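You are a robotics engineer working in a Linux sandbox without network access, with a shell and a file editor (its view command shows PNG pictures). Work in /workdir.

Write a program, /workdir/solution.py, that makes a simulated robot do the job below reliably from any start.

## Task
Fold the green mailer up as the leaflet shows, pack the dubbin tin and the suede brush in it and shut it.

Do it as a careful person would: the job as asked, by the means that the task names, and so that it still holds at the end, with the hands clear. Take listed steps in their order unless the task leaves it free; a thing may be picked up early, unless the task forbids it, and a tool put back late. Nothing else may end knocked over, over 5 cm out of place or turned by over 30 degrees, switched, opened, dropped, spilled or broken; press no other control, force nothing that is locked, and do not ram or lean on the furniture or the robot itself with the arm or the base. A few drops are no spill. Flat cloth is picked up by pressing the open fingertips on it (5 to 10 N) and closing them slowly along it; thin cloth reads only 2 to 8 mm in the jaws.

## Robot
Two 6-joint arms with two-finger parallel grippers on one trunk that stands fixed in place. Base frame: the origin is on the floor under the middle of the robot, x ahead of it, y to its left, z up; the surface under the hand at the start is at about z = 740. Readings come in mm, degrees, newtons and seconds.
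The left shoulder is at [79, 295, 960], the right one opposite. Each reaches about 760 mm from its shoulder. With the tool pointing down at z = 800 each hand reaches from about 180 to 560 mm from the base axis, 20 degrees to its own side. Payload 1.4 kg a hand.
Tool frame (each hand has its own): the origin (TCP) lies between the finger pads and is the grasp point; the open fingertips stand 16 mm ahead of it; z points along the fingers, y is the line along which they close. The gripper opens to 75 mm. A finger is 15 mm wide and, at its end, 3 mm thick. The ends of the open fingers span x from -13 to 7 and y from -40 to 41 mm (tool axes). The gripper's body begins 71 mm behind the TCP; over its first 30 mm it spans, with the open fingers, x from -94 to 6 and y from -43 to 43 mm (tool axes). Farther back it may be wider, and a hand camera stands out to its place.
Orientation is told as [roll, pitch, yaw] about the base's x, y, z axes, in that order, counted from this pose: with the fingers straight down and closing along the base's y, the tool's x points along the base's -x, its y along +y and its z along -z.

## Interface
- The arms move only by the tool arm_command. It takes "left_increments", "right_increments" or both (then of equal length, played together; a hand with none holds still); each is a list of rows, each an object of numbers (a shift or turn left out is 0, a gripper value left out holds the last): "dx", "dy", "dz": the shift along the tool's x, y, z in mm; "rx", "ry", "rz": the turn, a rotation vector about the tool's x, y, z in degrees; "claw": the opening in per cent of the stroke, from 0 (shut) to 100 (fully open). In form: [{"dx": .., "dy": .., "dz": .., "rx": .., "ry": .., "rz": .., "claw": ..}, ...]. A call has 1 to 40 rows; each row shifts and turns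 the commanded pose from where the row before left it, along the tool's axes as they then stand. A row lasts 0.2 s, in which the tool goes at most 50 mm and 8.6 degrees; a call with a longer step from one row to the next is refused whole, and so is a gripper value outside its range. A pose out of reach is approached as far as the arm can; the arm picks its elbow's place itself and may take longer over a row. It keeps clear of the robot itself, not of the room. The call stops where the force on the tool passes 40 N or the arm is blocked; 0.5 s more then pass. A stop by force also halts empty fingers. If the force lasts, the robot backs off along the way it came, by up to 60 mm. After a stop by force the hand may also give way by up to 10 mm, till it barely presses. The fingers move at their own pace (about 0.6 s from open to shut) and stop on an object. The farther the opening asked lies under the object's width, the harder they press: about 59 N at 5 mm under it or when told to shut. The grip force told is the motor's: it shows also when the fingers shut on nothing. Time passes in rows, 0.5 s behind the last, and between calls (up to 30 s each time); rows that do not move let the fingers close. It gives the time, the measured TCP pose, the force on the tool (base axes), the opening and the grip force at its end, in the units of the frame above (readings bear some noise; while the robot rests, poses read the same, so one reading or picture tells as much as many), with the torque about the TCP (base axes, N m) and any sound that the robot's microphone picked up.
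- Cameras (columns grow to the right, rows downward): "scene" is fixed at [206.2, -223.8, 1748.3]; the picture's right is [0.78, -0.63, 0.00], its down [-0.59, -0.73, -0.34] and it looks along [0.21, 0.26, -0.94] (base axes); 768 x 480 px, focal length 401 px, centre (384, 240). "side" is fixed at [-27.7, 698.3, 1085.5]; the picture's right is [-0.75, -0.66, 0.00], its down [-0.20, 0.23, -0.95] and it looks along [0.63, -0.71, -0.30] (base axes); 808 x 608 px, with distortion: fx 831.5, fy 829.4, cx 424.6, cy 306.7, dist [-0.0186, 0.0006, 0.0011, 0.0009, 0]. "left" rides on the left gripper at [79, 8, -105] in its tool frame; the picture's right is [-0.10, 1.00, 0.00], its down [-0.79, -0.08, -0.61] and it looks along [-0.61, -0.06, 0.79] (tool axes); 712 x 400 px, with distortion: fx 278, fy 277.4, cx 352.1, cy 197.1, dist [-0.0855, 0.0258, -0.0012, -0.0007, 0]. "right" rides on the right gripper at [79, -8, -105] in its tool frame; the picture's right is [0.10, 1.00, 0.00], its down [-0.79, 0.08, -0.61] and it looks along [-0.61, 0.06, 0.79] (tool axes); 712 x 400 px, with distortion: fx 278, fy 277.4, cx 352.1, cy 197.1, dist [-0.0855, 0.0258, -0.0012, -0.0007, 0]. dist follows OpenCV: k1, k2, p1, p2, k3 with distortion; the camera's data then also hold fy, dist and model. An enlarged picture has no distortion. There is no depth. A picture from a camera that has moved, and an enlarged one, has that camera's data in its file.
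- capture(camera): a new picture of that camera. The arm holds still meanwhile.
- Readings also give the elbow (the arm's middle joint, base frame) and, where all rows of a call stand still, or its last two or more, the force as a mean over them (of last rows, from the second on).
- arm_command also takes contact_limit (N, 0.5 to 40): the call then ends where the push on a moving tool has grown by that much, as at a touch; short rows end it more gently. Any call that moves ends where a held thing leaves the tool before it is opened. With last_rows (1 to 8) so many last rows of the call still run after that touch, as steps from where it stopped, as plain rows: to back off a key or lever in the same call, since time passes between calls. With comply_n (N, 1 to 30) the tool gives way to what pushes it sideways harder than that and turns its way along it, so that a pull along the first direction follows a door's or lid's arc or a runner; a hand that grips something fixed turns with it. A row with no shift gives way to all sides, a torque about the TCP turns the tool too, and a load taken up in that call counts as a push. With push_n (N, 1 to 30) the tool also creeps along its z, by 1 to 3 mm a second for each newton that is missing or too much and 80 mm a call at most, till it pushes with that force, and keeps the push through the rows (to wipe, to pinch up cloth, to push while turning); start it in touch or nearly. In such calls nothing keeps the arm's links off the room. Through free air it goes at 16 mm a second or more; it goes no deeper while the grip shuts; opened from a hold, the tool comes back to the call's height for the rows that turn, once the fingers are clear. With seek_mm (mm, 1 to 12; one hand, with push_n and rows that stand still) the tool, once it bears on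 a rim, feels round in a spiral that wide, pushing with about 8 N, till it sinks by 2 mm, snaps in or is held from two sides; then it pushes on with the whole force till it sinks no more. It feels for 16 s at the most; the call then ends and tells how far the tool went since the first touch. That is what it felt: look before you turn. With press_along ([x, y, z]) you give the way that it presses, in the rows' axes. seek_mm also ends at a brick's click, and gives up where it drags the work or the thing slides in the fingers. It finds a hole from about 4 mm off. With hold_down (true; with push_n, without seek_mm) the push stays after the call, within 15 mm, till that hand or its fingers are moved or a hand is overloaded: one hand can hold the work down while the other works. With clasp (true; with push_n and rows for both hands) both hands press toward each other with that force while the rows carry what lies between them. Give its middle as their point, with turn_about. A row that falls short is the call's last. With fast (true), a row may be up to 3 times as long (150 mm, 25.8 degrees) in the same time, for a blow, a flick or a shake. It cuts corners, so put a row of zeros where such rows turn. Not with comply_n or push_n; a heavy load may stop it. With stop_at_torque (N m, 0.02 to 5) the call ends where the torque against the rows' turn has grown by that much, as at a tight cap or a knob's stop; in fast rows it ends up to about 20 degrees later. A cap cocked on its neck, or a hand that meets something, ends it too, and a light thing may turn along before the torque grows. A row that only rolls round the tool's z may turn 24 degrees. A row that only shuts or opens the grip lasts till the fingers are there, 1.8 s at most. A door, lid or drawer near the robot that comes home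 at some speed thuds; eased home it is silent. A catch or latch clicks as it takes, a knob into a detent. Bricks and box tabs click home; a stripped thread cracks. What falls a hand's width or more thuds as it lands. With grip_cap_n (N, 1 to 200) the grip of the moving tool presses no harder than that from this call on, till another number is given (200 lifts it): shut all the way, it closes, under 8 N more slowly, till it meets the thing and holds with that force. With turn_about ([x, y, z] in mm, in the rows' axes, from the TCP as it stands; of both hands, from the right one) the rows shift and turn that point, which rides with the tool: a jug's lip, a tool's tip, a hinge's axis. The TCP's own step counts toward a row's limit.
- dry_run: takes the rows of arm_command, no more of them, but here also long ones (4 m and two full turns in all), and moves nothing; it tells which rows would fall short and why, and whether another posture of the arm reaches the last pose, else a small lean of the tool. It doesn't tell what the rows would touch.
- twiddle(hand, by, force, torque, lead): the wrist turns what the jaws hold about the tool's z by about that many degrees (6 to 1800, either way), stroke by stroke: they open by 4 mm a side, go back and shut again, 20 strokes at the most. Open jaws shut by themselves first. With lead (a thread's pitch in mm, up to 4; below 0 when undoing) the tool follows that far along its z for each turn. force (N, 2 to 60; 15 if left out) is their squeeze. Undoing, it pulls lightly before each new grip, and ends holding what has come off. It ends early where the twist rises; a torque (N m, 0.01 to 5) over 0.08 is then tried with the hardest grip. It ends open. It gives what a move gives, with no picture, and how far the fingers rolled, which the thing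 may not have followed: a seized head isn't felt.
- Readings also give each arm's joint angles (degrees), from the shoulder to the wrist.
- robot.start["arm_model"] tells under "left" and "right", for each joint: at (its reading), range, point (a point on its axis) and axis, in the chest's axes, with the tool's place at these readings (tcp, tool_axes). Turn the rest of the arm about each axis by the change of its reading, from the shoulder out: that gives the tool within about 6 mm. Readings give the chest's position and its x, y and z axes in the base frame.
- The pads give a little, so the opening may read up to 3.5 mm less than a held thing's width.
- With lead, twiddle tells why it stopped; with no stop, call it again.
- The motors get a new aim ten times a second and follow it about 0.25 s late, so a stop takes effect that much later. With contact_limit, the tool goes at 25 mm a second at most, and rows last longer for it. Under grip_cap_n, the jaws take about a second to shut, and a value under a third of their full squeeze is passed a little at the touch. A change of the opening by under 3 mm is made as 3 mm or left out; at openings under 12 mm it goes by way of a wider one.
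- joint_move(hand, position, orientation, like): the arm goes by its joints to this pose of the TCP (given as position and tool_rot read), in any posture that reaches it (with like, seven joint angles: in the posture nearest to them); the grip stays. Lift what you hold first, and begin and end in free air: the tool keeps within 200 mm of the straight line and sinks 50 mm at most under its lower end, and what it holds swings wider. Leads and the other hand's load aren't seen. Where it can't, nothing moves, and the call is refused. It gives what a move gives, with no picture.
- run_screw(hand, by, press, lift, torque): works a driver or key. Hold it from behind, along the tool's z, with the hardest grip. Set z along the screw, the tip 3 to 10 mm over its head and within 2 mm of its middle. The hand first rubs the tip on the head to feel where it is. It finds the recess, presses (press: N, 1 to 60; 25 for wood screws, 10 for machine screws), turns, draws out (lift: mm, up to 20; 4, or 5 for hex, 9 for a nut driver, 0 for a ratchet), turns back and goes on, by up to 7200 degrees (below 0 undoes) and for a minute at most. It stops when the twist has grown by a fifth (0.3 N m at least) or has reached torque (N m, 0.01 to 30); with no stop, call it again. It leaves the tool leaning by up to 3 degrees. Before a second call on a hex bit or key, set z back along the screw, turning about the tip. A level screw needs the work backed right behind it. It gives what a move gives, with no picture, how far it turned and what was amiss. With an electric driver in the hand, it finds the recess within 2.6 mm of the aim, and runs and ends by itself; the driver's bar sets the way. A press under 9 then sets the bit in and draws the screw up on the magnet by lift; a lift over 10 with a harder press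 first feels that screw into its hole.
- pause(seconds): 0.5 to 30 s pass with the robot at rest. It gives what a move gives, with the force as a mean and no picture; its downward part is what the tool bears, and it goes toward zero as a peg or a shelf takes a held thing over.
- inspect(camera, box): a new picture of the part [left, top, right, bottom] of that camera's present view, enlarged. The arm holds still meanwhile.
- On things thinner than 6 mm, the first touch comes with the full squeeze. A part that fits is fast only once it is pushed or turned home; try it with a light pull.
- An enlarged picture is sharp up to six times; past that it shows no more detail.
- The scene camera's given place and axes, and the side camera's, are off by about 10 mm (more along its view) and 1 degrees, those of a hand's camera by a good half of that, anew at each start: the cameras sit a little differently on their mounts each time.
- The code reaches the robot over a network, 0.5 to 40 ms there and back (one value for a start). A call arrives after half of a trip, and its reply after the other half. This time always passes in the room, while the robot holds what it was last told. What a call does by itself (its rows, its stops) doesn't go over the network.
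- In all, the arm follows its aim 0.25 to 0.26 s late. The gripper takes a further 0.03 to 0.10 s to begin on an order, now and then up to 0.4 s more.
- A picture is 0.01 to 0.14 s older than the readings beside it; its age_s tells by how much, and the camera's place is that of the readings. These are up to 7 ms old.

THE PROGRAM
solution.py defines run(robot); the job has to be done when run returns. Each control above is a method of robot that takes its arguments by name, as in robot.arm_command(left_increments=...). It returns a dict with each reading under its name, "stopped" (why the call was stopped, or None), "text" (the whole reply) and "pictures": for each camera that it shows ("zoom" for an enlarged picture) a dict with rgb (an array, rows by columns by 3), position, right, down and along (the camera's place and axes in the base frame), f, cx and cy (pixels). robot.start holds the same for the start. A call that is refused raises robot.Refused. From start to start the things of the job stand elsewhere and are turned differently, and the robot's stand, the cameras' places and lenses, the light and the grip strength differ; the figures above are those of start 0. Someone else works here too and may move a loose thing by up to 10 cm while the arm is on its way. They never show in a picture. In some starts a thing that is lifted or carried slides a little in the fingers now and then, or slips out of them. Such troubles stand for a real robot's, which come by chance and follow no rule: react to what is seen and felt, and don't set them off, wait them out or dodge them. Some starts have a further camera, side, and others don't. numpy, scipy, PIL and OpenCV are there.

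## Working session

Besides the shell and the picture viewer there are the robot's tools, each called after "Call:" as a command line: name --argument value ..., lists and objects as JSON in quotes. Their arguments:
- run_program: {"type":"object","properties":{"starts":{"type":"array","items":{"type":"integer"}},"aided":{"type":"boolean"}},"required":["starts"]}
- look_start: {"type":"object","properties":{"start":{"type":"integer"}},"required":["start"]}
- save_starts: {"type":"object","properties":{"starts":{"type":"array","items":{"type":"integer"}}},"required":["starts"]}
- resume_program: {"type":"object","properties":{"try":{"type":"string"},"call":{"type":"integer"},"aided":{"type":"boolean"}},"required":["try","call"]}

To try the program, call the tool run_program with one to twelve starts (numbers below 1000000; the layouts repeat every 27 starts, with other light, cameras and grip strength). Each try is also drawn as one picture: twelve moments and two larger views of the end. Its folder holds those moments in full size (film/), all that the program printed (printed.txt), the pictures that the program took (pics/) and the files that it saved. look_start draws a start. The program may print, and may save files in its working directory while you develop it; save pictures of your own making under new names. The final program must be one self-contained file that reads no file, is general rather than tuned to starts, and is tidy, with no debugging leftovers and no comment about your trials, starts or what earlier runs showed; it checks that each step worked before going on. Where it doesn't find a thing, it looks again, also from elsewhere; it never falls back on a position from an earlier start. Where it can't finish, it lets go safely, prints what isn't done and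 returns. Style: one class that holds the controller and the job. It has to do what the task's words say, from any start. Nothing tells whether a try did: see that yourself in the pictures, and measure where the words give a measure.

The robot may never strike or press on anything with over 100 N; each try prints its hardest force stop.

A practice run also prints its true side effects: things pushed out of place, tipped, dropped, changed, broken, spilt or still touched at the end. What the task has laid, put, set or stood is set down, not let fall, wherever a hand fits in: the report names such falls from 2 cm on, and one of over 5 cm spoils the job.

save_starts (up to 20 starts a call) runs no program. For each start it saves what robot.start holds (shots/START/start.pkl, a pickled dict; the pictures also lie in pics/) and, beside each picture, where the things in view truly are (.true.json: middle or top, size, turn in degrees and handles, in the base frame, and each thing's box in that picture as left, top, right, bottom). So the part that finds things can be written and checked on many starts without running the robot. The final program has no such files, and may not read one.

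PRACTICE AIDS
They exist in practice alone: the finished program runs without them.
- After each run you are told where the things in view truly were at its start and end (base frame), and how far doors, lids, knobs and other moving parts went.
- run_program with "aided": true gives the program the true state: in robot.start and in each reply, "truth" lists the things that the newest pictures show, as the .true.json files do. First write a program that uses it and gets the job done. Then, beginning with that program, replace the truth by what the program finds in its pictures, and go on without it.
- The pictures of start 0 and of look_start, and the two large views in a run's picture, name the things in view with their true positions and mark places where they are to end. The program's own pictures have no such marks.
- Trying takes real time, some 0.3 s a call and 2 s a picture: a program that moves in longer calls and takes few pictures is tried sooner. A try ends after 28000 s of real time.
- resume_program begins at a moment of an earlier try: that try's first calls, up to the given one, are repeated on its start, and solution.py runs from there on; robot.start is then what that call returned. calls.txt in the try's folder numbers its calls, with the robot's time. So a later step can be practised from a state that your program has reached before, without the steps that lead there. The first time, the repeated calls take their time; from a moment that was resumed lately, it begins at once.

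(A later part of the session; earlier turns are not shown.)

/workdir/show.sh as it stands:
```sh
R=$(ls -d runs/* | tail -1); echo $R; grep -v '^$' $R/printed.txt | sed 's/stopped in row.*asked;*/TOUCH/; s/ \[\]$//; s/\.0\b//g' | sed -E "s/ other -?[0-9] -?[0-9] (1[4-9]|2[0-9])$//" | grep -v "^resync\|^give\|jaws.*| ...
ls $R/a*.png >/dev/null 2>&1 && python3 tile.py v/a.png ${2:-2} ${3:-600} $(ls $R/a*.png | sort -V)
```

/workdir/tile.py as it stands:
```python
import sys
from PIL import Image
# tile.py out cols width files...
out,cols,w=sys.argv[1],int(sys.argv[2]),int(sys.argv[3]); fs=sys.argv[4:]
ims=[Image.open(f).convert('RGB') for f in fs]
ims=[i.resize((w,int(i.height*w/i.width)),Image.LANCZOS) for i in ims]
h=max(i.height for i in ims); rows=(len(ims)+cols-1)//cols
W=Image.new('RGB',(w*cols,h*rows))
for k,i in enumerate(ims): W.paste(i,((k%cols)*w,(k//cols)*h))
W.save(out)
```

```bash
cd /workdir; sed -i 's/cut -c1-\${1:-200}/sed -E "s\/ other -?[0-9] -?[0-9] (1[4-9]|2[0-9])\$\/\/" | grep -v "^resync\\|^give\\|jaws.*| *$" | cut -c1-${1:-200}/' show.sh; sh show.sh 170 4 330
```

```text
runs/047_start1
restored
[69.2] touch l at 26 -113 4.1 e(-1 -2 -14) F(-0 -0 -1) op0 | F=10 B=37 lid=27 tuck=-6 rbe=1 M=(444,68,741,-177,0) stopped i
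[77.4] hold r at 3 19 2 e(3 16 -12) F(-3 6 22) op0 |  
[82.6] sweep l at 30 -22 23.6 e(-5 9 -7) F(-0 -12 18) op0 | F=143 lfe=-16 rfe=-16 
[84.1] push l at 29 -22 23.3 e(-4 8 -7) F(-3 -5 10) op0 | F=146 lfe=-27 rfe=-27 
[92.6] wait8 l at 29 -22 23.1 e(-4 8 -7) F(-1 -7 7) op0 | lfe=-28 rfe=-28 
[94.3] rel l at -2 -121 100.8 e(2 1 -1) F(-1 -0 -2) op0 | F=87 lfe=-12 rfe=-12 
[114] hold l at 2 -19 1.1 e(2 -10 -9) F(-3 -4 22) op0 | F=86 M=(443,72,741,-177,0) 
[119.1] sweep r at 1 22 26.9 e(-1 -8 -11) F(3 10 15) op0 | B=138 lid=-28 lbe=-5 rbe=-5 
[121.2] push r at 1 21 25.9 e(-1 -7 -10) F(2 10 14) op0 | B=140 lid=-31 lbe=-11 rbe=-11 
[129.8] wait8 r at 1 20 25.7 e(-1 -7 -10) F(1 9 13) op0 | B=141 lid=-32 lbe=-13 rbe=-13 
[132.1] rel r at -5 179 55.3 e(5 1 5) F(-2 1 -1) op0 | B=82 lid=-2 lbe=-1 rbe=-1 
[181.1] jaws l at -1 -63 97.9 e(-1 -0 1) F(-0 1 -0) op0 | F=84 B=76 LO=1 M=(430,-6,741,-91,0) 
[189.2] hold l at -41 -1 1.3 e(-20 -23 -14) F(-2 -4 24) op0 | M=(431,-7,741,-91,0) 
[198.6] f1 r at 106 -29 15.9 e(-2 -1 1) F(2 -2 2) op0 | F=86 rfe=55 
[199.7] f2 r at 88 -30 16.1 e(-4 3 4) F(3 -1 0) op0 | rfe=82 
[201.1] f3 r at 55 -35 18.7 e(-1 -1 2) F(-1 1 0) op0 | F=80 rfe=154 
[209.1] frel r at 137 -12 18.5 e(-2 -3 7) F(-1 -1 -1) op0 | rfe=90 
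[213.3] b1 r at 107 33 11.7 e(-3 -1 5) F(1 1 -2) op0 | B=83 rbe=54 
[214.5] b2 r at 87 27 14.3 e(-3 1 6) F(-0 1 -2) op0 | B=82 rbe=90 
[215.6] b3 r at 56 34 18.2 e(-1 1 3) F(1 -2 1) op0 | B=75 rbe=148 
[224.2] brel r at 173 7 57.7 e(-3 -7 2) F(-0 1 -1) op0 | rbe=88 
[229.7] jaws r at 173 4 57.1 e(-3 -4 3) F(0 2 -1) op0 | M=(432,-8,741,-91,0) 
[239.2] hold r at 46 -2 4.1 e(15 -20 -14) F(3 -3 24) op0 |  
[247.6] f1 l at -106 -26 17.3 e(2 -4 -0) F(-0 -2 2) op0 | F=87 lfe=59 
[248.7] f2 l at -87 -27 17.9 e(3 -0 2) F(-2 -1 1) op0 | lfe=92 
[250] f3 l at -56 -34 19 e(2 -2 2) F(-1 1 -1) op0 | F=80 lfe=155 
[258.1] frel l at -137 -10 20.8 e(2 -5 4) F(1 -0 -1) op0 | lfe=90 
[262.3] b1 l at -107 33 12 e(3 -1 5) F(-1 2 -2) op0 | B=84 lbe=58 
[263.4] b2 l at -88 28 14.3 e(4 0 6) F(-1 2 -2) op0 | B=82 lbe=93 
[264.6] b3 l at -58 34 20 e(3 1 1) F(-1 -3 2) op0 | B=74 lbe=143 
[273.2] brel l at -173 7 59.2 e(3 -7 1) F(0 2 -2) op0 | lbe=85 
[279.5] touch l at -198 -0 0.8 e(0 0 -11) F(-0 -2 0) op75 |  stopped i
[281.3] load l at -187 -1 0.1 e(13 1 -0) F(-4 -2 3) op75 |  
[284.2] lift l at -171 -1 38 e(23 1 5) F(-5 -1 1) op75 | LT=29 LI=17 
[285.4] pre l at -146 0 42.1 e(14 -0 1) F(-4 -1 1) op75 | LO=7 LT=56 LI=16 
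[286.9] pre l at -118 0 33.6 e(10 -0 0) F(-4 -1 1) op75 | LO=4 LT=108 LI=14 
[291.7] off l at -209 0 48.1 e(4 -0 2) F(0 2 -1) op75 | LO=1 LT=61 LI=5 
[297.8]  l at -176 5 87.7 e(1 -5 2) F(0 0 -0) op0 |  
[303.2] down l at -142 -6 20.8 e(-1 6 -1) F(-0 -1 1) op44 |  
[307.3] grip l at -140 -3 20 e(-2 3 0) F(0 2 -0) op2 | LT=70 LI=6 
[308.6] up l at -133 -2 41 e(-1 2 4) F(1 1 -4) op2 | LO=25 LT=56 LI=3 M=(433,-8,741,-91,0) 
[310.4] up l at -99 -2 66.9 e(0 2 2) F(-2 -1 -4) op2 | LO=72 LT=26 LI=-2 M=(433,-7,742,-91,0) 
[316.9] jaws l at -98 -3 66.3 e(-1 3 2) F(-1 0 0) op30 | LO=51 LT=50 LI=4 M=(433,-7,741,-91,0) 
[317.8] rel l at -111 -1 108.3 e(-2 1 5) F(0 0 -2) op30 | LO=39 LT=51 
[318.9]  l at -184 -6 91.8 e(4 6 8) F(1 3 -1) op48 |  
[329.5] nB l at -68 62 31.4 e(-0 -10 -3) F(-2 8 -1) op0 | B=93 lbe=88 lw=-3 
[334.6] nB l at -68 81 31.2 e(0 -1 -3) F(-2 -4 -0) op0 | B=80 lid=-1 lbe=85 lw=-1 M=(434,-8,741,-92,0) 
[337.1]  l at -148 -99 92.7 e(-2 4 -3) F(-1 2 -1) op0 |  
[342.1] nF l at -52 -54 32.7 e(-3 2 -3) F(-0 -4 2) op0 | F=93 
[347.1] nF l at -53 -82 28.1 e(-2 2 2) F(0 1 -0) op0 | F=87 
[349.2]  l at -180 -17 115.6 e(-0 -3 -6) F(-0 -2 -1) op0 |  
[356.6] a l at -115 -3 42.3 e(-3 3 -4) F(-1 -1 1) op48 | LO=66 LT=75 LI=6 
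[357.9] b l at -88 -2 40.9 e(1 2 -3) F(-4 -3 4) op48 | lfe=91 lbe=94 LO=90 LT=64 
[359.1] c l at -88 -1 37.9 e(-6 1 -7) F(-3 -4 4) op44 | lfe=93 lbe=95 LO=91 LT=73 LI=18 
[360.1] d l at -88 1 34.5 e(-7 -1 -6) F(-2 -3 4) op38 | B=81 lfe=91 lbe=96 LO=90 LT=79 LI=36 
[361.5] e l at -88 3 28.8 e(-5 -3 -7) F(-3 -1 4) op27 | B=82 lbe=94 LT=80 LI=63 
[363.4] pinch l at -81 4 27.5 e(-4 -4 -9) F(-1 -0 10) op14 | lfe=92 lbe=93 LO=91 LT=77 LI=89 
[366.1] wait2 l at -82 4 27.4 e(-3 -4 -8) F(-2 -4 10) op14 | LI=90 
[367.2] jaws l at -80 3 25.7 e(-5 -3 -7) F(0 -1 2) op30 | lfe=89 lbe=89 LO=88 LI=73 
[368.3] up l at -78 6 91.5 e(-7 -6 -3) F(-0 -1 -2) op30 | lbe=85 LO=52 LT=56 LI=49 
END F=87 B=82 lid=-1 tuck=-6 lfe=89 rfe=90 lbe=85 rbe=88 LO=52 LT=56 lw=-1 LI=49 M=(434,-8,741,-92,0)
```

View /workdir/v/a.png

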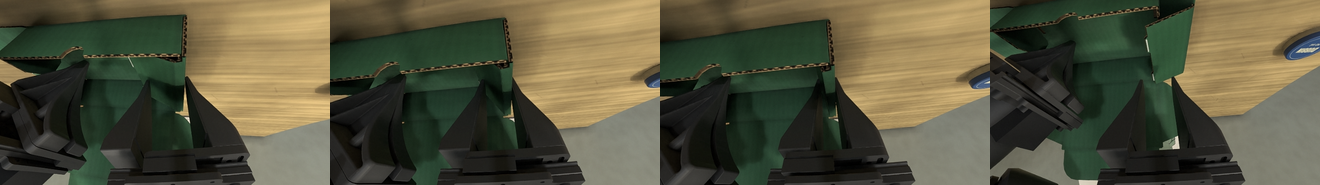

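```bash
cd /workdir && cat build.py && cat show.sh && wc -l lib1.py e5.py
```

```text
import sys,pickle,glob
src=open('lib1.py').read()+open(sys.argv[1]).read()
if len(sys.argv)>2:
    r=glob.glob(f'runs/{sys.argv[2]}*')[0]; t=float(sys.argv[3]); L=pickle.load(open(r+'/state.pkl','rb'))
    src+=f'STATE={ {t:L[t]} }\n'
    print(r[5:],[l.split()[0] for l in open(r+'/calls.txt') if len(l.split())>1 and l.split()[1]==str(t)])
open('solution.py','w').write(src)
R=$(ls -d runs/* | tail -1); echo $R; grep -v '^$' $R/printed.txt | sed 's/stopped in row.*asked;*/TOUCH/; s/ \[\]$//; s/\.0\b//g' | sed -E "s/ other -?[0-9] -?[0-9] (1[4-9]|2[0-9])$//" | grep -v "^resync\|^give\|jaws.*| *$" | cut -c1-${1:-200}
ls $R/a*.png >/dev/null 2>&1 && python3 tile.py v/a.png ${2:-2} ${3:-600} $(ls $R/a*.png | sort -V)
  443 lib1.py
   20 e5.py
  463 total
```

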